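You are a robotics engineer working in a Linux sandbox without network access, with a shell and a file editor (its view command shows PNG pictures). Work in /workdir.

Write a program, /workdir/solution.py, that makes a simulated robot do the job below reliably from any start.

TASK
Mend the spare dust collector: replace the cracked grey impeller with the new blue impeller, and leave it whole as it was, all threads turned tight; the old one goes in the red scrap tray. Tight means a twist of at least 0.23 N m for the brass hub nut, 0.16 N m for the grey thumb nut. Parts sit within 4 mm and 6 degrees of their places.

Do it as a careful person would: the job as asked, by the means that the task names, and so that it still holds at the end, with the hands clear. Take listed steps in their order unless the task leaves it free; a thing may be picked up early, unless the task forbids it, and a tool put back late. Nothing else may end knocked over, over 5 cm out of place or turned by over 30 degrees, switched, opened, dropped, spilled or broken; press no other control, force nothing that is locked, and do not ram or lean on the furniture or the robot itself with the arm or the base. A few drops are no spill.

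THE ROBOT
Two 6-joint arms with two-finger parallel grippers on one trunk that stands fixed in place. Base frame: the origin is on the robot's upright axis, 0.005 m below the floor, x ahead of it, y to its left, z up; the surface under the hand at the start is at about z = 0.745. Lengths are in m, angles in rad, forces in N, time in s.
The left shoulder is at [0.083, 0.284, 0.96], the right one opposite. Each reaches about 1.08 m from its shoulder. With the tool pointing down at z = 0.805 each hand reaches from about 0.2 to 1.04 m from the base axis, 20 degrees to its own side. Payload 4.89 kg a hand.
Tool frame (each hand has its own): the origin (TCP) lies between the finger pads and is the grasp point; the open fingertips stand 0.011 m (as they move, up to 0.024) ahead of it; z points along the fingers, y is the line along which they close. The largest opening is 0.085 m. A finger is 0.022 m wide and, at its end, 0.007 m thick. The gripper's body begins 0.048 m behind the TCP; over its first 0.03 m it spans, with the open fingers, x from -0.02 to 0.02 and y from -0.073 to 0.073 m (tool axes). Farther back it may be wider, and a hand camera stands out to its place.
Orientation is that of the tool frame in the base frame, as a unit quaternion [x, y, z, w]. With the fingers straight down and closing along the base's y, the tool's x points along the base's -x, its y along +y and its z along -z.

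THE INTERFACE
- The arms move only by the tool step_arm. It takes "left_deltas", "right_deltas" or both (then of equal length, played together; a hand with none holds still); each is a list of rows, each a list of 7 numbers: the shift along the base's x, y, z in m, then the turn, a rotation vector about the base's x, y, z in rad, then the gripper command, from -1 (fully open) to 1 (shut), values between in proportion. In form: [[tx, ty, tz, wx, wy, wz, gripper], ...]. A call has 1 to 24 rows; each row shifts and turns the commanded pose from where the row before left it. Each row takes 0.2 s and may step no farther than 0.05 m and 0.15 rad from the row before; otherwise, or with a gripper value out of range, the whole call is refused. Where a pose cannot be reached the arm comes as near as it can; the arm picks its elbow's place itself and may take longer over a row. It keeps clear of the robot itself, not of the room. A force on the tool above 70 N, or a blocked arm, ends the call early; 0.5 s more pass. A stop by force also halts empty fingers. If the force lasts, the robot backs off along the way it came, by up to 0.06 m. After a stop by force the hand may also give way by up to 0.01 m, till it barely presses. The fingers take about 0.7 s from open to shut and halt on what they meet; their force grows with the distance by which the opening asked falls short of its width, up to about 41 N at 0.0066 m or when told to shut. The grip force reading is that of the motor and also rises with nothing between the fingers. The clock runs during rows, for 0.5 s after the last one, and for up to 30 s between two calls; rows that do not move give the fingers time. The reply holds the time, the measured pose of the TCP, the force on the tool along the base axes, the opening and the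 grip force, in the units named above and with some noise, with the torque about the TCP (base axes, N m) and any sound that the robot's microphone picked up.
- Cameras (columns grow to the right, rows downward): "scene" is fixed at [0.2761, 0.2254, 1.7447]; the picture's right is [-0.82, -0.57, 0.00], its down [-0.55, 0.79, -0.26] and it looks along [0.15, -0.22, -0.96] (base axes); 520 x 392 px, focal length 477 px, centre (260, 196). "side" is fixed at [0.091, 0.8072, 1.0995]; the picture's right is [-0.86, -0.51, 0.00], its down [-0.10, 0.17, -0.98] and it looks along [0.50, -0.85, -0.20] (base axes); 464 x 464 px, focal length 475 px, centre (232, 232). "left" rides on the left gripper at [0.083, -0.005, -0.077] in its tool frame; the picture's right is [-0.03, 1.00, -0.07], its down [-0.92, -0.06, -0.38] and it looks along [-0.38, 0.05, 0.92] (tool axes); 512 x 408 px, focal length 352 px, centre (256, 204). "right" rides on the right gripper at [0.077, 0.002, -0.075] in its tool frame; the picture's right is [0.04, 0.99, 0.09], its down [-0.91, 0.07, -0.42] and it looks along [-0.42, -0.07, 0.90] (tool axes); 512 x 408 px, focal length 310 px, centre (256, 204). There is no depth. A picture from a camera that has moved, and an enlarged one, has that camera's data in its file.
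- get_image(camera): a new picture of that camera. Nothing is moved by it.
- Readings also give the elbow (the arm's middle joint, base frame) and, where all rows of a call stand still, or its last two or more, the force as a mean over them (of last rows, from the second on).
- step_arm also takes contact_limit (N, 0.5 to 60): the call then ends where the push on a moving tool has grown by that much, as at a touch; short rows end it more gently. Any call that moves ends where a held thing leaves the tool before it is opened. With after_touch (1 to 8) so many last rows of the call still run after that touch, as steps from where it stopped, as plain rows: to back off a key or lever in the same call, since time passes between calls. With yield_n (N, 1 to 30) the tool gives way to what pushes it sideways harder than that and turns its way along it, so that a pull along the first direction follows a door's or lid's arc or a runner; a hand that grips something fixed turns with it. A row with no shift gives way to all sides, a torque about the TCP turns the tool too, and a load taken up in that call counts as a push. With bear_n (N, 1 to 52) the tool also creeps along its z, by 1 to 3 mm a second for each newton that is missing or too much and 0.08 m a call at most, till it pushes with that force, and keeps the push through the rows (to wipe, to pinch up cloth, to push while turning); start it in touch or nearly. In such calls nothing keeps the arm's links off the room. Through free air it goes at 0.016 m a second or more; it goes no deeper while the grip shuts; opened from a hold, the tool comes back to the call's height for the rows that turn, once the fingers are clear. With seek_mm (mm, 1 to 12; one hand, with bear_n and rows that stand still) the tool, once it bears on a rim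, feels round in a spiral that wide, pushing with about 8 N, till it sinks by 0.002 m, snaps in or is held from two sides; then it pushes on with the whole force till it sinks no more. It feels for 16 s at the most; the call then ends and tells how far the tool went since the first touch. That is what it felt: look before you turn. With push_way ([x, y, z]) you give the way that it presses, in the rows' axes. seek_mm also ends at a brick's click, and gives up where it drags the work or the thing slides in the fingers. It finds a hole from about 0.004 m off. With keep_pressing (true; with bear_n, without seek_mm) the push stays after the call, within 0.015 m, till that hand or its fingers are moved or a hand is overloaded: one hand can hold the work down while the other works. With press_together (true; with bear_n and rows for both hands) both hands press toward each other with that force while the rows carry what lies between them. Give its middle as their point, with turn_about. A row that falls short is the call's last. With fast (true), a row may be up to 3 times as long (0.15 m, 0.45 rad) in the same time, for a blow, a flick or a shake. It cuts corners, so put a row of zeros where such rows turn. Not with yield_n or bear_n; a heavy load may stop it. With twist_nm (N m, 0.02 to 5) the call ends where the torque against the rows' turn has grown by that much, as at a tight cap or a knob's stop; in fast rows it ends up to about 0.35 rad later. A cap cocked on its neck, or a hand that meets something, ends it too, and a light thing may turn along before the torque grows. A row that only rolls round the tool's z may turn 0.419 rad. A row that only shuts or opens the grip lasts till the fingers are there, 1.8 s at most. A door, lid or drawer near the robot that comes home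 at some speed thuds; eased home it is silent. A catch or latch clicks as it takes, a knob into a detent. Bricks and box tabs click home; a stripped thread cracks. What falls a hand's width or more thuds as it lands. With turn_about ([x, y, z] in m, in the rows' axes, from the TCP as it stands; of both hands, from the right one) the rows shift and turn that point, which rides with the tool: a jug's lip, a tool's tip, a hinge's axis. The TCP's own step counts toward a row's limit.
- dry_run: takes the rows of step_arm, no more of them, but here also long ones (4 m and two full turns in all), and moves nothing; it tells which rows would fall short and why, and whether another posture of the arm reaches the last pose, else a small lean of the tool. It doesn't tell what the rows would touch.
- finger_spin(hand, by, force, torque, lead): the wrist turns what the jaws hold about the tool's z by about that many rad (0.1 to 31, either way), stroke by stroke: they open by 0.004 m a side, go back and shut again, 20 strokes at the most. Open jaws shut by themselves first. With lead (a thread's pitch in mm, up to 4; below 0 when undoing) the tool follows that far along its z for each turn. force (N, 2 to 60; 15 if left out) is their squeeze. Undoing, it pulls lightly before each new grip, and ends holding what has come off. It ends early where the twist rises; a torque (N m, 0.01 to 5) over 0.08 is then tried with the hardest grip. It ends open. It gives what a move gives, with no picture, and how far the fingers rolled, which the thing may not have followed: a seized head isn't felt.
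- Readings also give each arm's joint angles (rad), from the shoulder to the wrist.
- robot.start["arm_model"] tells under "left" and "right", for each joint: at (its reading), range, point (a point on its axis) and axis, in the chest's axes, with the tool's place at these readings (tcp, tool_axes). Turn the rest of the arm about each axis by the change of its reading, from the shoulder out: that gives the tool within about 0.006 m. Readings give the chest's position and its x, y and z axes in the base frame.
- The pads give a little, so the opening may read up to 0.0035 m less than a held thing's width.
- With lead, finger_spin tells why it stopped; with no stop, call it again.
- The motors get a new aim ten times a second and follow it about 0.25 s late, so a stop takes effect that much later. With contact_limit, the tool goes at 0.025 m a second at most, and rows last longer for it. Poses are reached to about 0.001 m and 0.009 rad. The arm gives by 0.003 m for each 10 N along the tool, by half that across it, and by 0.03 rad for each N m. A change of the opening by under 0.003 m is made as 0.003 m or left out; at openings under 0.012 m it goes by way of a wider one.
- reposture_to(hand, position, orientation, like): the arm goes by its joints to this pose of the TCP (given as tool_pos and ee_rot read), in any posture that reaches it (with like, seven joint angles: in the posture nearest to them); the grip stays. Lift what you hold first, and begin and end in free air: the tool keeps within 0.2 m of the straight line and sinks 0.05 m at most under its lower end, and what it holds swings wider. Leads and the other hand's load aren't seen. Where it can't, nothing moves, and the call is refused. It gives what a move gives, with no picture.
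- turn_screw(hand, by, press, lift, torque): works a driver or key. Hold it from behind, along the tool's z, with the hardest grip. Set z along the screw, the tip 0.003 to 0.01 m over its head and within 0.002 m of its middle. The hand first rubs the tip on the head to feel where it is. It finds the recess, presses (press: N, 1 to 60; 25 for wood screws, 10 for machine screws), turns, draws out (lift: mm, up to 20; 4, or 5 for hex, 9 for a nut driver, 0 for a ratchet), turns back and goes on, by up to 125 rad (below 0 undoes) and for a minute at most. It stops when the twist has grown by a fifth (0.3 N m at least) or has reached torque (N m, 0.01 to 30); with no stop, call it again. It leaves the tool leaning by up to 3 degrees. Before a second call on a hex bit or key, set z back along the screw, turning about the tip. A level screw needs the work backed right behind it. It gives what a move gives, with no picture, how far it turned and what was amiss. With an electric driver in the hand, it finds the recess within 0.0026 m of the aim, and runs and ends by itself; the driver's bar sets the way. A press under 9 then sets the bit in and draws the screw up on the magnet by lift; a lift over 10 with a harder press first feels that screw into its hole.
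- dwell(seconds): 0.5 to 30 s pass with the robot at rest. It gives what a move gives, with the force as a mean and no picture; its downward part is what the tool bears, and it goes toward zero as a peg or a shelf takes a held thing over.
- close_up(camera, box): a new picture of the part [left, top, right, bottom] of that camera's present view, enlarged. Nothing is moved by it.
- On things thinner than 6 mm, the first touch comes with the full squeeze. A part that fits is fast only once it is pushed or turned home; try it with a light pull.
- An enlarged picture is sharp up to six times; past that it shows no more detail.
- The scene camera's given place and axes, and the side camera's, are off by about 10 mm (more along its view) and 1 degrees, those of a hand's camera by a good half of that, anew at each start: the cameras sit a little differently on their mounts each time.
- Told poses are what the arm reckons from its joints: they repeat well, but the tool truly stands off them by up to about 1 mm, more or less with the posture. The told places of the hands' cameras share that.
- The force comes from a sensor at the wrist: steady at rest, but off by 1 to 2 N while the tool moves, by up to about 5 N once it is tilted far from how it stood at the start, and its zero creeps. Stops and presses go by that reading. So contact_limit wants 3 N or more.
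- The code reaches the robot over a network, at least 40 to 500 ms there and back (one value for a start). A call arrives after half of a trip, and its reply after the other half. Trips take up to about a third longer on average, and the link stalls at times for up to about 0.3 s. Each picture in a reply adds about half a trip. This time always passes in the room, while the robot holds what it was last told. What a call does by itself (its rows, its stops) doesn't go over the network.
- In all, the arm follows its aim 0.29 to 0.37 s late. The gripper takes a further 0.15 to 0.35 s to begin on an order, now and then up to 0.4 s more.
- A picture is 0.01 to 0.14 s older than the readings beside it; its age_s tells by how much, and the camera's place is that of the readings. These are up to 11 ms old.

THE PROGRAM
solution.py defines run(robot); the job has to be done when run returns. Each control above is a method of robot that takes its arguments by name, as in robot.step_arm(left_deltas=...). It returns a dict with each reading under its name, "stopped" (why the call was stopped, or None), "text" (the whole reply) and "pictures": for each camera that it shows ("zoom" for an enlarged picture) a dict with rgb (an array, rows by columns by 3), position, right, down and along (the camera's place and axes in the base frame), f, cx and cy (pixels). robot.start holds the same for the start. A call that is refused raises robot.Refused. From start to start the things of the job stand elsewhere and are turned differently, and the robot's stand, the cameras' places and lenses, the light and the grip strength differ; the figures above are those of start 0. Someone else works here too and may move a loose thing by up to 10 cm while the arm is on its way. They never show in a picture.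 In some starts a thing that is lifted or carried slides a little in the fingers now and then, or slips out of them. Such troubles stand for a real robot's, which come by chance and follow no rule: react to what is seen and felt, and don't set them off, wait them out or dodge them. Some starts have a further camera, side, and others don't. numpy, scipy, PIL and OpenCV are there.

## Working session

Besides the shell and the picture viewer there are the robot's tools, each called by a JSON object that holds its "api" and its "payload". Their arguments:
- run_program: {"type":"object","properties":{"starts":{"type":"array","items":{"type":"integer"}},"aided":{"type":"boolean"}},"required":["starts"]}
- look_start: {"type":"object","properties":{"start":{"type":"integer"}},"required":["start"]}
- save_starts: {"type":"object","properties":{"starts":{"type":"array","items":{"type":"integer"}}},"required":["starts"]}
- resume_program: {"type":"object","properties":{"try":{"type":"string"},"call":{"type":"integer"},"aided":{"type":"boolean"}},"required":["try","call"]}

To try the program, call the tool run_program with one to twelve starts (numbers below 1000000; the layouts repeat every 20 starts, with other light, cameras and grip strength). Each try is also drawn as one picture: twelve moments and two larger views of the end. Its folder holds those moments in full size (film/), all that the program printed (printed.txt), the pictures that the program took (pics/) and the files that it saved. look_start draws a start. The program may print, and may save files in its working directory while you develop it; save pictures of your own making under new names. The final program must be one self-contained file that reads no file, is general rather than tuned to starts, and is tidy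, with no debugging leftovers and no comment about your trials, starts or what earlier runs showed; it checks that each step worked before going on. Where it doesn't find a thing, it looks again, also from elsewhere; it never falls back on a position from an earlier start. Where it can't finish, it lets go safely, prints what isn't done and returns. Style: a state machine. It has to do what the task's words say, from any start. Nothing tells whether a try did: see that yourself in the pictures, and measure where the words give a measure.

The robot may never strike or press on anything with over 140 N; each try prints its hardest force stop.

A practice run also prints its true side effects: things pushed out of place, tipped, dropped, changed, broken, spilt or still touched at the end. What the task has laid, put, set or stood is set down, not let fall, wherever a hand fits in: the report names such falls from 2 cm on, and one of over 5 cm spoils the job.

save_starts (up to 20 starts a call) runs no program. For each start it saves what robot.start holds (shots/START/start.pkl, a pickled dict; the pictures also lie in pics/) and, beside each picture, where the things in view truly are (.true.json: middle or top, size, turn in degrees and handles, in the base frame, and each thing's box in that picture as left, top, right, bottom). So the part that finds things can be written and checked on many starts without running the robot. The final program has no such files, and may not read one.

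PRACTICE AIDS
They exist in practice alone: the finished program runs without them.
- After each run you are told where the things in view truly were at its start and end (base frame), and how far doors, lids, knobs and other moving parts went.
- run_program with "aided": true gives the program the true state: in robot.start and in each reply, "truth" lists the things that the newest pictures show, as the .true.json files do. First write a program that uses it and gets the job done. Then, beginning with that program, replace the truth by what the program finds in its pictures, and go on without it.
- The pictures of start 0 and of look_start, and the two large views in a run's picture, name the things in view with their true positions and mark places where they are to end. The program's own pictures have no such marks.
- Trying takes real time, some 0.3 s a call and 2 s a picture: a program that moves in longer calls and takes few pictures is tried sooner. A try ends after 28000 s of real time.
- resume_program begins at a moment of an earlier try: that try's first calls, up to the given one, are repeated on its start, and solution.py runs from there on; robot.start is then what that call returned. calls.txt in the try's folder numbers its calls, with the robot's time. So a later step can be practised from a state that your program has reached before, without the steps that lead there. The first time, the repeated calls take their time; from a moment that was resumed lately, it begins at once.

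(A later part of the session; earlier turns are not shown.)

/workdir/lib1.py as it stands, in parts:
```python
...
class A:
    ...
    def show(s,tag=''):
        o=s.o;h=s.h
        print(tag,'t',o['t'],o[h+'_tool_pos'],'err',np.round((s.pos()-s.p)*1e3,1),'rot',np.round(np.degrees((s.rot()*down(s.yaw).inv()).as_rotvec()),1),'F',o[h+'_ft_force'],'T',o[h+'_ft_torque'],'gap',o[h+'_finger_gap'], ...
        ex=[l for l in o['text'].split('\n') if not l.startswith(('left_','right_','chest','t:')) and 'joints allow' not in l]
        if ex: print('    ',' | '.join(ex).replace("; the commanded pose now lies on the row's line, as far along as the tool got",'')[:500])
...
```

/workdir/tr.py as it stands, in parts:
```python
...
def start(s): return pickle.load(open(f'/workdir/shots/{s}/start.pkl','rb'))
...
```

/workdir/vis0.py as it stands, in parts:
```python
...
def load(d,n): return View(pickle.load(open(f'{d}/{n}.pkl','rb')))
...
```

View /workdir/v/m.png

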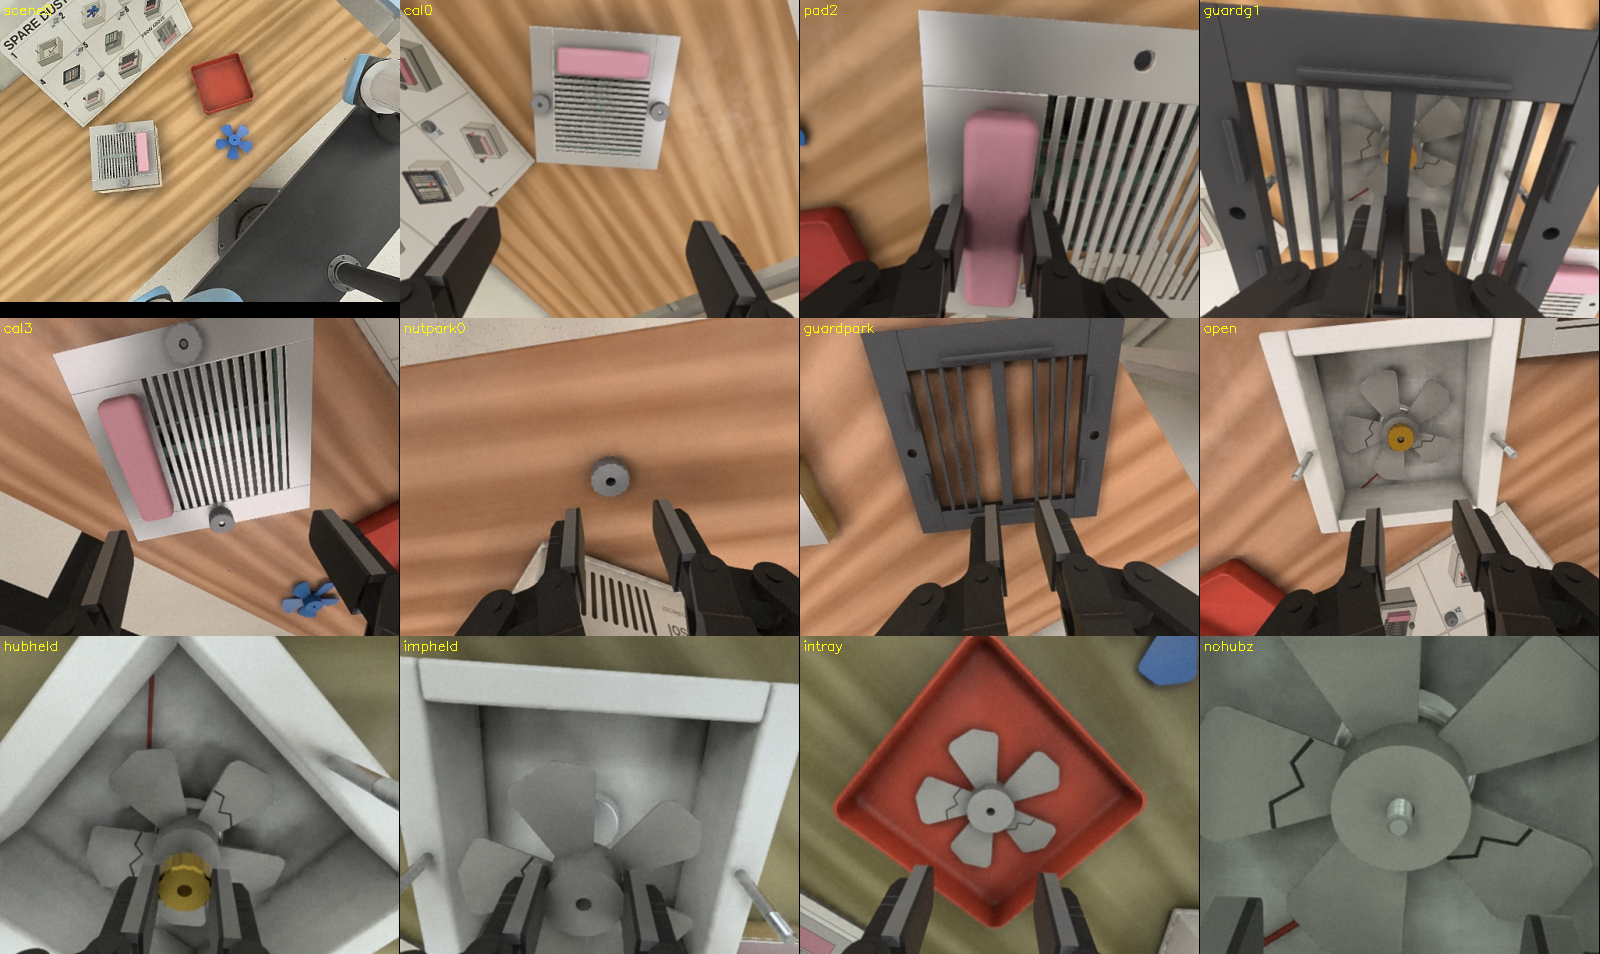

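```bash
mkdir -p /workdir/src; cd /workdir
cat > src/1_geometry.py <<'EOF'
"""Replace the impeller of the spare dust collector.

The unit is taken apart from the top (thumb nuts, grille, filter, guard, hub nut,
impeller), the parts are laid on free table, the cracked impeller goes into the
tray, and the unit is built up again with the blue one.  Parts are located by
fitting their outlines to pictures; the hand camera is calibrated on the unit.
"""
import itertools
from collections import Counter, namedtuple

import cv2
import numpy as np
from scipy import fft, ndimage, stats
from scipy.spatial.transform import Rotation

MM = 0.001
UP = np.array([0.0, 0.0, 1.0])
NOMINAL_TABLE_Z = 0.742


class Setback(Exception):
    """An action did not work; the part is looked for and the step is tried again."""


class Hopeless(Exception):
    """The job cannot be finished."""


# --------------------------------------------------------------------------- geometry

def turn(vector):
    return Rotation.from_rotvec(vector).as_matrix()


def turn_vector(matrix):
    return Rotation.from_matrix(matrix).as_rotvec()


def wrap(angle, period=2 * np.pi):
    return (angle + period / 2) % period - period / 2


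def unit(vectors):
    return vectors / (np.linalg.norm(vectors, axis=-1, keepdims=True) + 1e-12)


class Pose:
    """A position p and a rotation matrix R."""

    def __init__(self, p=(0, 0, 0), R=None, yaw=0.0):
        self.p = np.array(p, float)
        self.R = turn(yaw * UP) if R is None else R

    def __matmul__(self, other):
        return Pose(self.apply(other.p), self.R @ other.R)

    def apply(self, points):
        return np.asarray(points) @ self.R.T + self.p

    def inverse(self):
        return Pose(-self.p @ self.R, self.R.T)

    def shifted(self, shift):
        return Pose(self.p + shift, self.R)

    def at_height(self, z):
        return Pose([*self.p[:2], z], self.R)

    def levelled(self):
        return Pose(self.p, yaw=self.yaw)

    @property
    def yaw(self):
        return np.arctan2(self.R[1, 0] - self.R[0, 1], self.R[0, 0] + self.R[1, 1])

    @property
    def tilt(self):
        return np.arccos(np.clip(self.R[2, 2], -1, 1))


def flat_distance(a, b):
    return float(np.hypot(a[0] - b[0], a[1] - b[1]))


# --------------------------------------------------------------------------- part models

class Shape:
    """A part's form in mm at nominal size, with its origin amid its underside.

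    ledges: (start, end, drop), a top edge with a wall that deep on its right side
    circles: (x, y, z, radius)
    cylinders: (x, y, bottom, top, radius), which both show and hide edges
    boxes: (low corner, high corner), which only hide edges
    paint: for each colour, points that show it
    folds: the order of its symmetry about z, 0 for a round part
    """

    def __init__(self, height=0, radius=0, folds=1, ledges=(), circles=(), cylinders=(),
                 boxes=(), paint=None):
        self.height, self.radius, self.folds = height, radius, folds
        self.ledges = [(np.array(a, float), np.array(b, float), drop) for a, b, drop in ledges]
        self.circles = list(circles) + [(x, y, z, r) for x, y, *ends, r in cylinders for z in ends]
        self.cylinders = cylinders
        self.boxes = np.array(boxes, float)
        self.paint = {name: np.array(points, float) for name, points in (paint or {}).items()}

    def outline(self, eye, pixel):
        """Points and tangents of the edges seen from eye, where a pixel is so many mm."""
        spacing = float(np.clip(4 * pixel, 0.5, 5))
        lines, points, tangents = [], [], []
        for a, b, drop in self.ledges:
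            outward = unit(np.array([b[1] - a[1], a[0] - b[0], 0]))
            wall = drop * (outward @ (eye - a)) / max(eye[2] - a[2] + drop, 1) / pixel
            if wall < 0.8:
                lines.append((a, b))
            elif wall > 3.5:
                lines += [(a, b), (a - drop * UP, b - drop * UP)]
            elif pixel > 1.2:
                lines.append((a - drop * UP / 2, b - drop * UP / 2))
        for x, y, bottom, top, r in self.cylinders:
            away = flat_distance(eye, (x, y))
            if away > 1.5 * r:
                for sign in (-1, 1):
                    angle = np.arctan2(eye[1] - y, eye[0] - x) + sign * np.arccos(r / away)
                    foot = np.array([x + r * np.cos(angle), y + r * np.sin(angle), 0])
                    lines.append((foot + bottom * UP, foot + top * UP))
        for a, b in lines:
            sight = unit(eye - a)
            seen_length = np.linalg.norm(b - a - sight * (sight @ (b - a)))
            count = max(1, round(seen_length / spacing))
            points.append(a + np.outer((np.arange(count) + 0.5) / count, b - a))
            tangents.append(np.tile(unit(b - a), (count, 1)))
        for x, y, z, r in self.circles:
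            spokes = ring(1, 0, max(12, round(2 * np.pi * r / spacing)))
            points.append(r * spokes + (x, y, z))
            tangents.append(spokes[:, [1, 0, 2]] * (-1, 1, 0))
        return np.vstack(points), np.vstack(tangents)

    def hides(self, points, eye, skin=0.25):
        """Tell for each point whether the line to eye passes through the part."""
        ray = eye - points
        ray[np.abs(ray) < 1e-6] = 1e-6
        hidden = np.zeros(len(points), bool)
        for low, high in self.boxes:
            a, b = (low + skin - points) / ray, (high - skin - points) / ray
            hidden |= (np.minimum(a, b).max(1).clip(0, None)
                       < np.maximum(a, b).min(1).clip(None, 1))
        for x, y, bottom, top, r in self.cylinders:
            offset = points[:, :2] - (x, y)
            speed = (ray[:, :2] ** 2).sum(1)
            middle = -(offset * ray[:, :2]).sum(1) / speed
            half = np.sqrt((middle ** 2 - ((offset ** 2).sum(1) - (r - skin) ** 2) / speed)
                           .clip(0, None))
            a = (bottom + skin - points[:, 2]) / ray[:, 2]
            b = (top - skin - points[:, 2]) / ray[:, 2]
            hidden |= (np.maximum(np.minimum(a, b), middle - half).clip(0, None)
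                       < np.minimum(np.maximum(a, b), middle + half).clip(None, 1))
        return hidden


def ring(radius, z, count):
    angles = np.arange(count) * 2 * np.pi / count
    return np.stack([radius * np.cos(angles), radius * np.sin(angles), np.full(count, z)], 1)


def grid(xs, ys, z):
    return [(x, y, z) for x in xs for y in ys]


def block(x0, x1, y0, y1, z, drop):
    """The four top edges of a block."""
    corners = [(x0, y0, z), (x1, y0, z), (x1, y1, z), (x0, y1, z)]
    return [(corners[i - 1], corners[i], drop) for i in range(4)]


def pit(x0, x1, y0, y1, z, drop):
    """The four top edges of an opening."""
    return [(b, a, drop) for a, b, _ in block(x0, x1, y0, y1, z, drop)]


def bar(x0, x1, half_length, z, drop):
    """The two long top edges of a bar that runs along y."""
    return block(x0, x1, -half_length, half_length, z, drop)[::2]


def frame(outer, inner_x, inner_y, bottom, top):
    """The four solid sides of a square frame."""
    return [((-outer, -outer, bottom), (-inner_x, outer, top)),
            ((inner_x, -outer, bottom), (outer, outer, top)),
            ((-outer, -outer, bottom), (outer, -inner_y, top)),
            ((-outer, inner_y, bottom), (outer, outer, top))]


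def nut_shape(height, colour):
    return Shape(height, 11.3, 0, cylinders=[(0, 0, 0, height, 11.0)],
                 circles=[(0, 0, 0, 2.75), (0, 0, height, 2.75)],
                 paint={colour: np.vstack([ring(7, 0, 10), ring(7, height, 10),
                                           ring(11, height / 2, 8)])})


def impeller_shape(colour):
    blade = np.array([(18, -6.9, 5.5), (45, -15, 2), (54, -5, 6),
                      (54, 5, 10), (45, 15, 14), (18, 6.9, 10.5)])
    blades = [blade @ turn(k * 2 * np.pi / 5 * UP).T for k in range(5)]
    return Shape(20.7, 55, 5, cylinders=[(0, 0, 0, 20.7, 15.8)], circles=[(0, 0, 20.7, 3.1)],
                 ledges=[(a, b, 0) for edge in blades for a, b in zip(edge, edge[1:])],
                 paint={colour: np.vstack([ring(10, 20.7, 8), ring(38, 8, 5), ring(47, 8, 5)])})


HALF = 84.5
STUD_X, STUD_TOP, SHAFT_TOP = 73.2, 104.0, 52.5
PAD_Y = -50.3

CASE = Shape(
    STUD_TOP, 120, 2,
    ledges=(block(-HALF, HALF, -HALF, HALF, 65, 0) + pit(-65.5, 65.5, -69.8, 69.8, 65, 0)),
    boxes=frame(HALF, 65.5, 69.8, 0, 65),
    paint={"light": grid((-75, 75), (-70, -40, 40, 70), 65) + grid((-40, 0, 40), (-77, 77), 65)})
STUDS = Shape(STUD_TOP, 76, 2,
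              cylinders=[(x, 0, 65.5, STUD_TOP - 1, 2.5) for x in (-STUD_X, STUD_X)])
GUARD = Shape(
    8.4, 120, 2,
    ledges=(block(-HALF, HALF, -HALF, HALF, 8.4, 8.4) + pit(-62.3, 62.3, -60.2, 60.2, 8.4, 8.4)
            + bar(-4.6, 4.6, 58, 8.4, 8.4)),
    circles=[(x, 0, 8.4, 3.2) for x in (-STUD_X, STUD_X)],
    boxes=(frame(HALF, 62.3, 60.2, 0, 8.4) + [((-4.6, -61, 0), (4.6, 61, 8.4))]
           + [((x - 1.9, -61, 3), (x + 1.9, 61, 8.9)) for x in (-51, -38.6, -26, 26, 38.6, 51)]),
    paint={"dark": grid((-76, 76), (-70, -40, 40, 70), 8.4) + grid((-40, 0, 40), (-76, 76), 8.4)
           + grid((0,), (-45, -15, 15, 45), 8.4)})
FILTER = Shape(
    17, 88, 2,
    ledges=(block(-62, 62, -62, 62, 17, 14) + pit(-58.3, 58.3, -58.3, 58.3, 17, 0)
            + bar(-4.6, 4.6, 56, 17, 14) + bar(-22.7, 22.7, 56, 17, 0)),
    boxes=frame(62, 22.7, 58.3, 0, 17) + [((-62, -62, 0), (62, 62, 3))],
    paint={"green": grid((-60.2, 0, 60.2), (-45, -15, 15, 45), 17)
           + grid((-40, -12, 12, 40), (-60.2, 60.2), 17)})
GRILLE = Shape(
    20, 120, 1,
    ledges=(block(-HALF, HALF, -HALF, HALF, 20, 20)
            + [((-58, -30, 20), (-58, 66, 20), 0), ((58, 66, 20), (58, -30, 20), 0)]
            + [ledge for y in (63.75, 33.75, 3.75, -18.75)
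               for ledge in pit(-40, 40, y, y + 3.1, 20, 3)[1::2]]),
    circles=[(x, 0, 20, 3.2) for x in (-STUD_X, STUD_X)],
    boxes=[((-HALF, -HALF, 0), (HALF, HALF, 20)), ((-52, PAD_Y - 16, 19), (52, PAD_Y + 16, 39))],
    paint={"pink": grid((-40, -20, 0, 20, 40), (PAD_Y - 6, PAD_Y + 6), 39)})
THUMB_NUT = nut_shape(12.2, "grey")
HUB_NUT = nut_shape(11.3, "brass")
OLD_IMPELLER = impeller_shape("grey")
NEW_IMPELLER = impeller_shape("blue")
TRAY = Shape(
    30, 110, 4,
    ledges=(bar(-79, 79, 68, 30, 0) + block(-68, 68, -79, 79, 30, 0)[1::2]),
    boxes=frame(79, 75, 75, 0, 30) + [((-79, -79, 0), (79, 79, 4))],
    paint={"red": grid((-62, 62), (-62, -30, 30, 62), 15)})


def fingertip_reach(gap):
    """How far the fingertips stand ahead of the TCP at this opening."""
    return float(np.interp(gap, (0.022, 0.03, 0.045, 0.06, 0.085),
                           (0.024, 0.0234, 0.0216, 0.0187, 0.0107)))


def finger_shape(gap):
    """The two fingers as solids in the tool frame."""
    inner, tip = gap / 2 / MM - 0.8, fingertip_reach(gap) / MM + 1
    links = [(12.5, 9, tip - 42, tip), (9, 16, tip - 50, tip - 3), (16, 50, tip - 85, tip - 37)]
    return Shape(boxes=[((-x, y, z0), (x, y + thick, z1))
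                        for x, thick, z0, z1 in links for y in (inner, -inner - thick)])


class Thing:
    """A shape of a certain size, and where it is believed to be."""

    def __init__(self, name, shape, pose=None, scale=1.03):
        self.name, self.shape, self.pose, self.scale = name, shape, pose, scale

    @property
    def mm(self):
        return self.scale * MM

    @property
    def height(self):
        return self.shape.height * self.mm

    @property
    def radius(self):
        return self.shape.radius * self.mm

    def hides(self, points, eye, skin=0.25):
        local = self.pose.inverse()
        return self.shape.hides(local.apply(points) / self.mm, local.apply(eye) / self.mm, skin)

    def nearest_twin(self, pose, yaw):
        """Of the poses in which the thing looks the same, the one turned most like yaw."""
        folds = self.shape.folds
        rest = wrap(pose.yaw - yaw, 2 * np.pi / folds) if folds else 0.0
        return pose @ Pose(yaw=yaw + rest - pose.yaw)


EOF
cat > src/2_vision.py <<'EOF'
# --------------------------------------------------------------------------- vision

def chroma(rgb):
    """Logarithms of red and of blue against green."""
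    logs = np.log(np.asarray(rgb, np.float32) + 4)
    return logs[..., 0] - logs[..., 1], logs[..., 2] - logs[..., 1]


def has_colour(rgb, name):
    red, blue = chroma(rgb)
    grey = (np.abs(red) < 0.2) & (np.abs(blue + 0.04) < 0.21) & (red - blue < 0.3)
    return {
        "grey": grey,
        "dark": grey & (rgb[..., 1] < 135),
        "light": grey & (rgb[..., 1] > 120),
        "pink": (red + blue > 0.1) & (blue > -0.12) & (red > 0.07) & (red < 0.65),
        "green": (red < -0.1) & (red + blue < -0.2) & (blue > -0.45),
        "blue": blue - red > 0.4,
        "brass": blue < -0.85,
        "red": (red > 0.58) & (blue > -0.7),
    }[name]


class View:
    """A picture with its camera; mount corrects the told place and axes, in camera axes."""

    def __init__(self, picture, mount, fingers=None):
        self.rgb = np.ascontiguousarray(picture["rgb"])
        self.smooth = cv2.GaussianBlur(self.rgb, (0, 0), 0.8)
        self.tone = cv2.GaussianBlur(np.sqrt(self.rgb.astype(np.float32) + 10), (0, 0), 0.7)
        self.size = np.array(self.rgb.shape[1::-1])
        self.f, self.centre = picture["f"], np.array([picture["cx"], picture["cy"]])
        axes = np.array([picture["right"], picture["down"], picture["along"]])
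        self.told = Pose(picture["position"], axes.T)
        self.blockers = [fingers] if fingers else []
        self.remount(mount)

    def remount(self, mount):
        self.mount = mount
        self.camera = self.told @ Pose(mount[:3], turn(mount[3:]))
        self.eye = self.camera.p

    def project(self, points):
        local = (np.asarray(points) - self.eye) @ self.camera.R
        return self.centre + self.f * local[..., :2] / local[..., 2:].clip(1e-3, None)

    def pixel_size(self, points):
        return ((np.asarray(points) - self.eye) @ self.camera.R[:, 2]).clip(0.03, None) / self.f

    def on_plane(self, pixels, z):
        offsets = (np.atleast_2d(pixels) - self.centre) / self.f
        rays = np.column_stack([offsets, np.ones(len(offsets))]) @ self.camera.R.T
        return self.eye + rays * (z - self.eye[2]) / rays[:, 2:].clip(None, -0.05)

    def contains(self, points, border=4):
        pixels = self.project(points)
        return ((pixels > border) & (pixels < self.size - 1 - border)).all(-1)

    def shows(self, points, things=(), skin=0.25):
        visible = self.contains(points)
        for thing in [*self.blockers, *things]:
            visible &= ~thing.hides(points, self.eye, skin)
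        return visible

    def sample(self, points, image=None):
        pixels = self.project(points).astype(np.float32)
        values = cv2.remap(self.smooth if image is None else image,
                           pixels.reshape(len(pixels), -1, 2), None, cv2.INTER_LINEAR,
                           borderMode=cv2.BORDER_REPLICATE)
        return values.reshape(*pixels.shape[:-1], 3)


def plane_grid(low, high, cell, z):
    xs, ys = np.meshgrid(np.arange(low[0], high[0], cell), np.arange(low[1], high[1], cell),
                         indexing="ij")
    return np.stack([xs, ys, np.full_like(xs, z)], -1)


class EdgeMatch:
    """For each visible outline point, the picture edges found within reach across it."""

    def __init__(self, view, thing, others, reach):
        pixel = float(view.pixel_size(thing.pose.apply(thing.height * UP)))
        local, tangents = thing.shape.outline(thing.pose.inverse().apply(view.eye) / thing.mm,
                                              pixel / thing.mm)
        points = thing.pose.apply(local * thing.mm)
        exposed = ~thing.hides(points, view.eye)
        keep = exposed & view.shows(points, others, skin=-0.5)
        self.view, self.local, self.share = view, local[keep], keep.sum() / max(exposed.sum(), 1)
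        self.count = len(self.local)
        if not self.count:
            return
        points, tangents = points[keep], tangents[keep] @ thing.pose.R.T
        self.pixels, self.pixel_size = view.project(points), view.pixel_size(points)
        along = unit(view.project(points + 1e-4 * tangents) - self.pixels)
        self.across = along[:, ::-1] * (-1, 1)
        self.noise = np.hypot(0.3 * self.pixel_size, 0.12 * MM)
        self.window = max(reach, 2.5 * pixel)
        self.find_edges(along, self.window / pixel, max(1.0, 0.2 * MM / pixel))

    def find_edges(self, along, width, grain):
        steps = np.arange(-np.ceil(2 * width / grain) - 2, np.ceil(2 * width / grain) + 3) * grain / 2
        line = self.pixels[:, None] + steps[None, :, None] * self.across[:, None]
        profile = np.mean([cv2.remap(self.view.tone,
                                     (line + k * grain * along[:, None]).astype(np.float32),
                                     None, cv2.INTER_LINEAR, borderMode=cv2.BORDER_REPLICATE)
                           for k in (-2, -1, 0, 1, 2)], 0)
        slope = np.linalg.norm(profile[:, 2:] - profile[:, :-2], axis=2)
        before, here, after = slope[:, :-2], slope[:, 1:-1], slope[:, 2:]
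        strength = here * ((here > before) & (here >= after) & (here > 0.22))
        place = steps[2:-2] + grain / 4 * (before - after) / (before - 2 * here + after).clip(None, -1e-6)
        best = np.argsort(-strength, 1)[:, :4]
        strength = np.take_along_axis(strength, best, 1)
        self.offsets = np.take_along_axis(place, best, 1) * (strength > 0)
        self.trust = strength / (strength + 0.2 + 0.15 * strength[:, :1])

    def travel(self, thing):
        """How far the outline points have moved across their edges, in pixels."""
        pixels = self.view.project(thing.pose.apply(self.local * thing.mm))
        return ((pixels - self.pixels) * self.across).sum(1)

    def supported(self):
        near = np.abs(self.offsets) * self.pixel_size[:, None] < 3 * self.noise[:, None]
        return (near & (self.trust > 0.4)).any(1)


class Sighting(namedtuple("Sighting", "pose scale mount support paint share")):
    """A fitted pose; the parts of its outline and paint that the pictures bear out and show."""

    @property
    def score(self):
        return self.support * min(1.0, self.paint + 0.25) * min(1.0, self.share / 0.25)

    @property
    def good(self):
        return self.score > 0.55


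def freedom(shift=(0, 0, 0), tip=(0, 0, 0), scale=0.0, mount=(0, 0)):
    """How far each unknown of a fit is expected to lie from its first value."""
    return np.array([*shift, *tip, scale, *[mount[0]] * 3, *[mount[1]] * 3], float)


LYING = freedom((0.01, 0.01, 0), (0, 0, 0.1))
LEVEL = freedom((0.01, 0.01, 0.01), (0, 0, 0.1))
ANY_POSE = freedom((0.02, 0.02, 0.02), (0.3, 0.3, 0.3))


def fit(thing, views, start, spread=LYING, others=(), reach=3 * MM):
    """Move the thing's outline from start onto the edges in the views.

    The shifts and turns in spread are along the axes of start.
    """
    spread = spread.copy()
    spread[5] *= thing.shape.folds > 0
    basis = np.diag(spread)[spread > 0]
    first_mount = views[0].mount

    def place(unknowns):
        change = unknowns @ basis
        if spread[7:].any():
            for view in views:
                view.remount(first_mount + change[7:])
        return Thing(thing.name, thing.shape, start @ Pose(change[:3], turn(change[3:6])),
                     thing.scale * (1 + change[6]))

    def match(unknowns, window):
        trial = place(unknowns)
        found = [EdgeMatch(view, trial, others, window) for view in views]
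        return [m for m in found if m.count]

    def travel(unknowns):
        trial = place(unknowns)
        return np.concatenate([m.travel(trial) * m.pixel_size for m in matches])

    x = np.zeros(len(basis))
    for window in np.geomspace(reach, MM, 2 + int(2 * np.log2(reach / MM))):
        matches = match(x, window)
        if not matches:
            break
        slopes = np.stack([travel(x + 1e-3 * e) / 1e-3 for e in np.eye(len(x))], 1)
        offsets = np.vstack([m.offsets * m.pixel_size[:, None] for m in matches])
        trust = np.vstack([m.trust for m in matches])
        noise = np.concatenate([m.noise for m in matches])
        step = np.zeros(len(x))
        for softness in np.geomspace(window / 2, window / 5, 6):
            sigma = np.maximum(softness, 1.5 * noise)
            pull = trust * np.exp(-0.5 * ((offsets - (slopes @ step)[:, None]) / sigma[:, None]) ** 2)
            pull /= (pull.sum(1, keepdims=True) + 0.15) * (2 * sigma[:, None]) ** 2
            step = np.linalg.solve(slopes.T @ (slopes * pull.sum(1)[:, None]) + np.eye(len(x)),
                                   slopes.T @ (pull * offsets).sum(1) - x)
        x += step
    matches, final = match(x, MM), place(x)
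    sighting = Sighting(
        final.pose, final.scale, views[0].mount,
        np.concatenate([m.supported() for m in matches]).mean() if matches else 0.0,
        paint_share(final, views, others), max([m.share for m in matches], default=0.0))
    for view in views:
        view.remount(first_mount)
    return sighting


def paint_share(thing, views, others):
    hits = []
    for colour, local in thing.shape.paint.items():
        points = thing.pose.apply(local * thing.mm)
        for view in views:
            hits += list(has_colour(view.sample(points), colour)[view.shows(points, [thing, *others])])
    return float(np.mean(hits)) if hits else float(not thing.shape.paint)


def candidates(thing, view, z, around=None, within=0.6, count=4):
    """Level poses at height z where edges and colours in the view resemble the thing."""
    top = z + thing.height
    middle = view.on_plane(view.size / 2, top)[0] if around is None else np.array([*around[:2], top])
    corners = view.on_plane([(0, 0), (view.size[0], 0), (0, view.size[1]), view.size], top)
    extent = within + thing.radius
    low = np.maximum(corners.min(0) - thing.radius / 2, middle - extent)[:2]
    high = np.minimum(corners.max(0) + thing.radius / 2, middle + extent)[:2]
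    if (high - low).min() < thing.radius:
        return []
    pixel = float(view.pixel_size(middle))
    cell = max(float(np.clip(thing.radius / 40, 0.8 * MM, 2.5 * MM)), 0.7 * pixel)
    plane = plane_grid(low, high, cell, top)
    valid = view.shows(plane.reshape(-1, 3)).reshape(plane.shape[:2])
    tone = view.sample(plane, cv2.GaussianBlur(view.tone, (0, 0), max(0.3, 0.35 * cell / pixel)))
    slope = ((np.gradient(tone, axis=0) + 1j * np.gradient(tone, axis=1)) ** 2).sum(2)
    edges = ndimage.gaussian_filter(slope / (np.abs(slope) + 0.3) * valid, 0.6)
    size = [fft.next_fast_len(n + int(thing.radius / cell) + 2) for n in valid.shape]
    rgb = view.sample(plane)
    layers = {name: fft.fft2((has_colour(rgb, name) * valid).astype(np.float32), size)
              for name in thing.shape.paint}
    edge_layer = fft.fft2(edges.astype(np.complex64), size)

    def stamp(pose, local, weights):
        points = pose.apply(local * thing.mm)
        seen_at = view.eye + (points - view.eye) * ((top - view.eye[2]) / (points - view.eye)[:, 2:])
        cells = np.round((middle - seen_at)[:, :2] / cell).astype(int) % size
        image = np.zeros(size, np.complex64)
        np.add.at(image, (cells[:, 0], cells[:, 1]), weights / len(local))
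        return fft.fft2(image)

    folds = thing.shape.folds
    yaws = np.arange(0, 2 * np.pi / folds, 2.2 * cell / thing.radius) if folds else [0.0]
    best, best_yaw = np.full(valid.shape, -1.0), np.zeros(valid.shape)
    local, tangents = thing.shape.outline(1e5 * UP, cell / thing.mm / 3)
    upper = local[:, 2] > 0
    for yaw in yaws:
        pose = Pose([*middle[:2], z], yaw=yaw)
        way = tangents[upper] @ pose.R.T
        response = edge_layer * stamp(pose, local[upper], -(way[:, 0] - 1j * way[:, 1]) ** 2)
        for name, points in thing.shape.paint.items():
            response += layers[name] * stamp(pose, points, 0.3)
        score = fft.ifft2(response).real[:valid.shape[0], :valid.shape[1]]
        best_yaw[score > best] = yaw
        best = np.maximum(best, score)
    peaks = np.argwhere(best == ndimage.maximum_filter(best, 7))
    peaks = peaks[np.argsort(-best[tuple(peaks.T)])[:count]]
    return [Pose([*plane[i, j, :2], z], yaw=best_yaw[i, j]) for i, j in peaks]


def best_fit(thing, views, starts, spread=LYING, others=(), reach=3 * MM):
    """The best of the fits from several starts, or None where none is good."""
    sightings = [fit(thing, views, start, spread, others, reach) for start in starts]
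    return max((s for s in sightings if s.good), key=lambda s: s.score, default=None)


def find_tray(view, z):
    """Pose and scale of the most tray-like red patch in a view, or None."""
    cell = 3 * MM
    plane = plane_grid((0.1, -0.8), (1.3, 0.8), cell, z + 0.025)
    red = has_colour(view.sample(plane), "red") & view.contains(plane)
    labels, count = ndimage.label(ndimage.binary_opening(red, iterations=2))
    found = []
    for label in range(1, count + 1):
        points = plane[labels == label][:, :2].astype(np.float32)
        middle, sides, angle = cv2.minAreaRect(points)
        if min(sides) > 0.12 and max(sides) < 0.21:
            scale = min(sides) / (2 * TRAY.boxes.max() * MM)
            found.append((len(points), Pose([*middle, z], yaw=np.radians(angle)), scale))
    return max(found, key=lambda entry: entry[0])[1:] if found else None


EOF
cat > build.sh <<'EOF'
#!/bin/bash
cd /workdir; cat src/[1-9]_*.py > sol.py; cp sol.py solution.py
if [ "$1" = dev ]; then cat src/dev.py >> solution.py; fi
python3 -m py_compile solution.py
EOF
chmod +x build.sh; ./build.sh
cat > dv.py <<'EOF'
from sol import *
import pickle,tr,mont,time
np.set_printoptions(precision=4,suppress=True,linewidth=170)
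def P(d,n): return pickle.load(open(f'{d}/{n}.pkl','rb'))
def draw(v,things,others=(),k=1.5):
    im=cv2.resize(v.rgb[...,::-1].copy(),None,fx=k,fy=k,interpolation=2)
    for t in things:
        m=EdgeMatch(v,t,others,MM)
        if not m.count: continue
        for u,ok in zip(m.pixels,m.supported()): cv2.circle(im,tuple(int(x) for x in ((u+.5)*k-.5)*16),16,(0,255,0) if ok else (0,0,255),-1,cv2.LINE_AA,4)
    return im
def th(t,s): return Thing(t.name,t.shape,s.pose,s.scale)
def S(s): return 'None' if s is None else '%s yaw %.2f tilt %.1f sc %.3f sup %.2f paint %.2f share %.2f'%(s.pose.p,np.degrees(s.pose.yaw),np.degrees(s.pose.tilt),s.scale,s.support,s.paint,s.share)
def handview(st,pic,mount,gap):
    d=tr.start(st); tool=Pose(d['left_tool_pos'],Rotation.from_quat(d['left_ee_rot']).as_matrix())
    c=View(d['pictures']['left'],np.zeros(6)).told; v=View(pic,mount); v.tool=v.told@c.inverse()@tool
    v.blockers=[Thing('f',finger_shape(gap),v.tool,1)]; return v
EOF
cat > t3.py <<'EOF'
from dv import *
for st in range(40):
    d=tr.start(st); v=View(d['pictures']['scene'],np.zeros(6)); out=str(st)
    for nm,sh,dz in(('grille',GRILLE,0.076),('blue',NEW_IMPELLER,0)):
        t=Thing(nm,sh); t0=time.time(); c=candidates(t,v,0.742+dz); t1=time.time()
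        ss=[fit(t,[v],p,LEVEL,reach=6*MM) for p in c]; s=max(ss,key=lambda s:s.score); g=tr.one(st,nm)
        out+=' | %s err %s %.0f scores %s'%(nm,((s.pose.p[:2]-g['centre'][:2])*1e3).round(),np.degrees(wrap(s.pose.yaw-np.radians(g['yaw']),2*np.pi/sh.folds)),np.round([s.score for s in ss],2))
    f=find_tray(v,0.742); g=tr.one(st,'tray')
    if st%3==0 or 1: print(out,None if f is None or g is None else (((f[0].p[:2]-g['centre'][:2])*1e3).round().tolist(),round(f[1]*158-g['size'][0]*1e3)))
EOF
time python3 t3.py
```

```text
0 | grille err [ 6. -6.] -0 scores [0.84 0.59 0.8  0.69] | blue err [  7. -10.] -1 scores [0.84 0.37 0.35 0.33] ([3.0, -5.0], 7)
1 | grille err [-11.  33.] -0 scores [0.93 0.28 0.17 0.14] | blue err [-10.  35.] -2 scores [0.74 0.31 0.31 0.35] ([-10.0, 32.0], 4)
2 | grille err [-6. 10.] -0 scores [0.92 0.82 0.5  0.78] | blue err [2. 7.] -1 scores [0.72 0.4  0.3  0.35] ([-4.0, 12.0], 2)
3 | grille err [-7. 11.] -0 scores [0.98 0.29 0.16 0.17] | blue err [-12.  13.] 2 scores [0.69 0.34 0.3  0.34] ([-12.0, 18.0], -5)
4 | grille err [17.  0.] -1 scores [0.95 0.83 0.82 0.18] | blue err [15.  4.] 2 scores [0.74 0.31 0.36 0.36] ([12.0, 2.0], -1)
5 | grille err [-14.  11.] -0 scores [0.98 0.78 0.36 0.25] | blue err [-16.  14.] -3 scores [0.72 0.3  0.33 0.31] ([-13.0, 15.0], 1)
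6 | grille err [ 16. -14.] 1 scores [0.9  0.54 0.51 0.76] | blue err [ 22. -19.] -1 scores [0.83 0.28 0.33 0.34] ([22.0, -16.0], 6)
7 | grille err [  1. -11.] 1 scores [0.95 0.4  0.18 0.17] | blue err [10. -8.] -1 scores [0.75 0.37 0.27 0.32] None
8 | grille err [10. -2.] -1 scores [0.85 0.7  0.51 0.7 ] | blue err [ 9. -2.] 0 scores [0.88 0.36 0.3  0.3 ] ([8.0, 4.0], 3)
9 | grille err [-7. 12.] -1 scores [0.97 0.77 0.56 0.39] | blue err [-6. 15.] 1 scores [0.81 0.35 0.38 0.34] ([-8.0, 11.0], -2)
10 | grille err [10.  0.] -0 scores [0.93 0.82 0.46 0.14] | blue err [13. -1.] -2 scores [0.78 0.33 0.37 0.3 ] ([7.0, 1.0], 1)
11 | grille err [ 8. 20.] 0 scores [0.72 0.75 0.79 0.8 ] | blue err [ 1. -6.] -3 scores [0.71 0.31 0.14 0.1 ] ([11.0, -12.0], 10)
12 | grille err [ 17. -30.] -1 scores [0.91 0.33 0.7  0.33] | blue err [ 17. -31.] -0 scores [0.86 0.07 0.09 0.14] ([14.0, -20.0], 1)
13 | grille err [-1. 20.] -0 scores [0.96 0.16 0.37 0.41] | blue err [ 4. 22.] -4 scores [0.71 0.29 0.34 0.27] ([4.0, 20.0], 6)
14 | grille err [ -5. -10.] -1 scores [0.99 0.8  0.76 0.28] | blue err [ -7. -14.] 2 scores [0.67 0.27 0.3  0.31] ([-9.0, -10.0], 1)
15 | grille err [ 5. 12.] 1 scores [0.97 0.79 0.8  0.54] | blue err [ 5. 16.] -1 scores [0.73 0.33 0.29 0.29] None
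16 | grille err [-3. -3.] 2 scores [0.54 0.55 0.72 0.73] | blue err [2. 1.] -2 scores [0.72 0.32 0.25 0.29] ([5.0, -3.0], 12)
17 | grille err [-14.  -5.] -0 scores [0.93 0.78 0.39 0.8 ] | blue err [-12.  -2.] -1 scores [0.83 0.19 0.26 0.41] ([-20.0, -4.0], 0)
18 | grille err [-10.  13.] -0 scores [0.96 0.63 0.82 0.51] | blue err [-16.  17.] -1 scores [0.88 0.23 0.23 0.27] ([-23.0, 19.0], 3)
19 | grille err [-19.  16.] 0 scores [0.91 0.66 0.52 0.7 ] | blue err [-15.  20.] -0 scores [0.84 0.41 0.37 0.32] ([-14.0, 25.0], 4)
20 | grille err [ -7. -10.] 0 scores [0.87 0.81 0.16 0.41] | blue err [  6. -14.] -0 scores [0.87 0.3  0.36 0.32] ([-0.0, -6.0], -1)
21 | grille err [ 9. -3.] -0 scores [0.94 0.71 0.74 0.49] | blue err [3. 3.] -2 scores [0.81 0.34 0.37 0.35] ([-6.0, 3.0], -2)
22 | grille err [7. 5.] -1 scores [0.9  0.82 0.49 0.42] | blue err [5. 4.] 3 scores [0.64 0.36 0.34 0.31] ([-6.0, 12.0], -2)
23 | grille err [-16.   2.] 1 scores [0.96 0.8  0.37 0.19] | blue err [-15.  -3.] 1 scores [0.87 0.38 0.4  0.39] None
24 | grille err [ -4. -12.] -1 scores [0.94 0.8  0.34 0.4 ] | blue err [-9. -8.] -2 scores [0.85 0.35 0.36 0.32] ([-11.0, -11.0], 6)
25 | grille err [7. 9.] 1 scores [0.96 0.81 0.51 0.66] | blue err [10. 12.] -2 scores [0.71 0.13 0.32 0.09] ([13.0, 18.0], -2)
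26 | grille err [-4. -8.] 1 scores [0.96 0.75 0.38 0.26] | blue err [ -2. -12.] -1 scores [0.87 0.32 0.32 0.36] ([-5.0, -6.0], 4)
27 | grille err [-3. -9.] 0 scores [0.9  0.36 0.17 0.15] | blue err [-2. -5.] 1 scores [0.3  0.16 0.14 0.13] None
28 | grille err [-0. 13.] 0 scores [0.96 0.55 0.77 0.79] | blue err [ 4. 13.] -0 scores [0.86 0.3  0.35 0.35] ([8.0, 18.0], 3)
29 | grille err [7. 9.] -1 scores [0.97 0.77 0.81 0.42] | blue err [ 7. 12.] -3 scores [0.77 0.4  0.31 0.37] ([-0.0, 11.0], 3)
30 | grille err [-6. -9.] -0 scores [0.96 0.52 0.39 0.14] | blue err [ -9. -12.] -2 scores [0.72 0.36 0.3  0.28] ([-13.0, -10.0], 0)
31 | grille err [15.  2.] -1 scores [0.68 0.24 0.32 0.25] | blue err [ 6. 12.] -3 scores [0.76 0.12 0.42 0.05] None
32 | grille err [ 1. 14.] -0 scores [0.9  0.43 0.69 0.34] | blue err [ 9. 13.] -2 scores [0.8  0.37 0.33 0.07] ([4.0, 14.0], 3)
33 | grille err [-12.  -6.] -0 scores [0.96 0.83 0.58 0.8 ] | blue err [-9. -6.] 1 scores [0.83 0.35 0.3  0.45] ([-13.0, -3.0], 3)
34 | grille err [1. 6.] -0 scores [0.88 0.43 0.76 0.38] | blue err [2. 5.] 0 scores [0.92 0.2  0.39 0.19] ([-7.0, 7.0], -2)
35 | grille err [-17.  -3.] 0 scores [0.96 0.37 0.17 0.15] | blue err [-19.  -6.] -2 scores [0.73 0.34 0.34 0.31] None
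36 | grille err [-11. -20.] -0 scores [0.98 0.73 0.66 0.75] | blue err [ -8. -17.] 4 scores [0.67 0.32 0.31 0.31] ([-10.0, -20.0], 5)
37 | grille err [-28.   8.] -1 scores [0.88 0.75 0.47 0.31] | blue err [-22.  13.] -2 scores [0.71 0.27 0.3  0.29] ([-41.0, 18.0], -10)
38 | grille err [-3. -4.] 0 scores [0.98 0.77 0.55 0.78] | blue err [-3. -3.] -0 scores [0.93 0.43 0.34 0.33] ([-4.0, 1.0], -1)
39 | grille err [  3. -12.] -1 scores [0.96 0.75 0.75 0.18] | blue err [ 2. -7.] -2 scores [0.79 0.13 0.11 0.16] ([-12.0, -8.0], -25)
real	1m23.724s
user	1m30.741s
sys	0m1.659s
```

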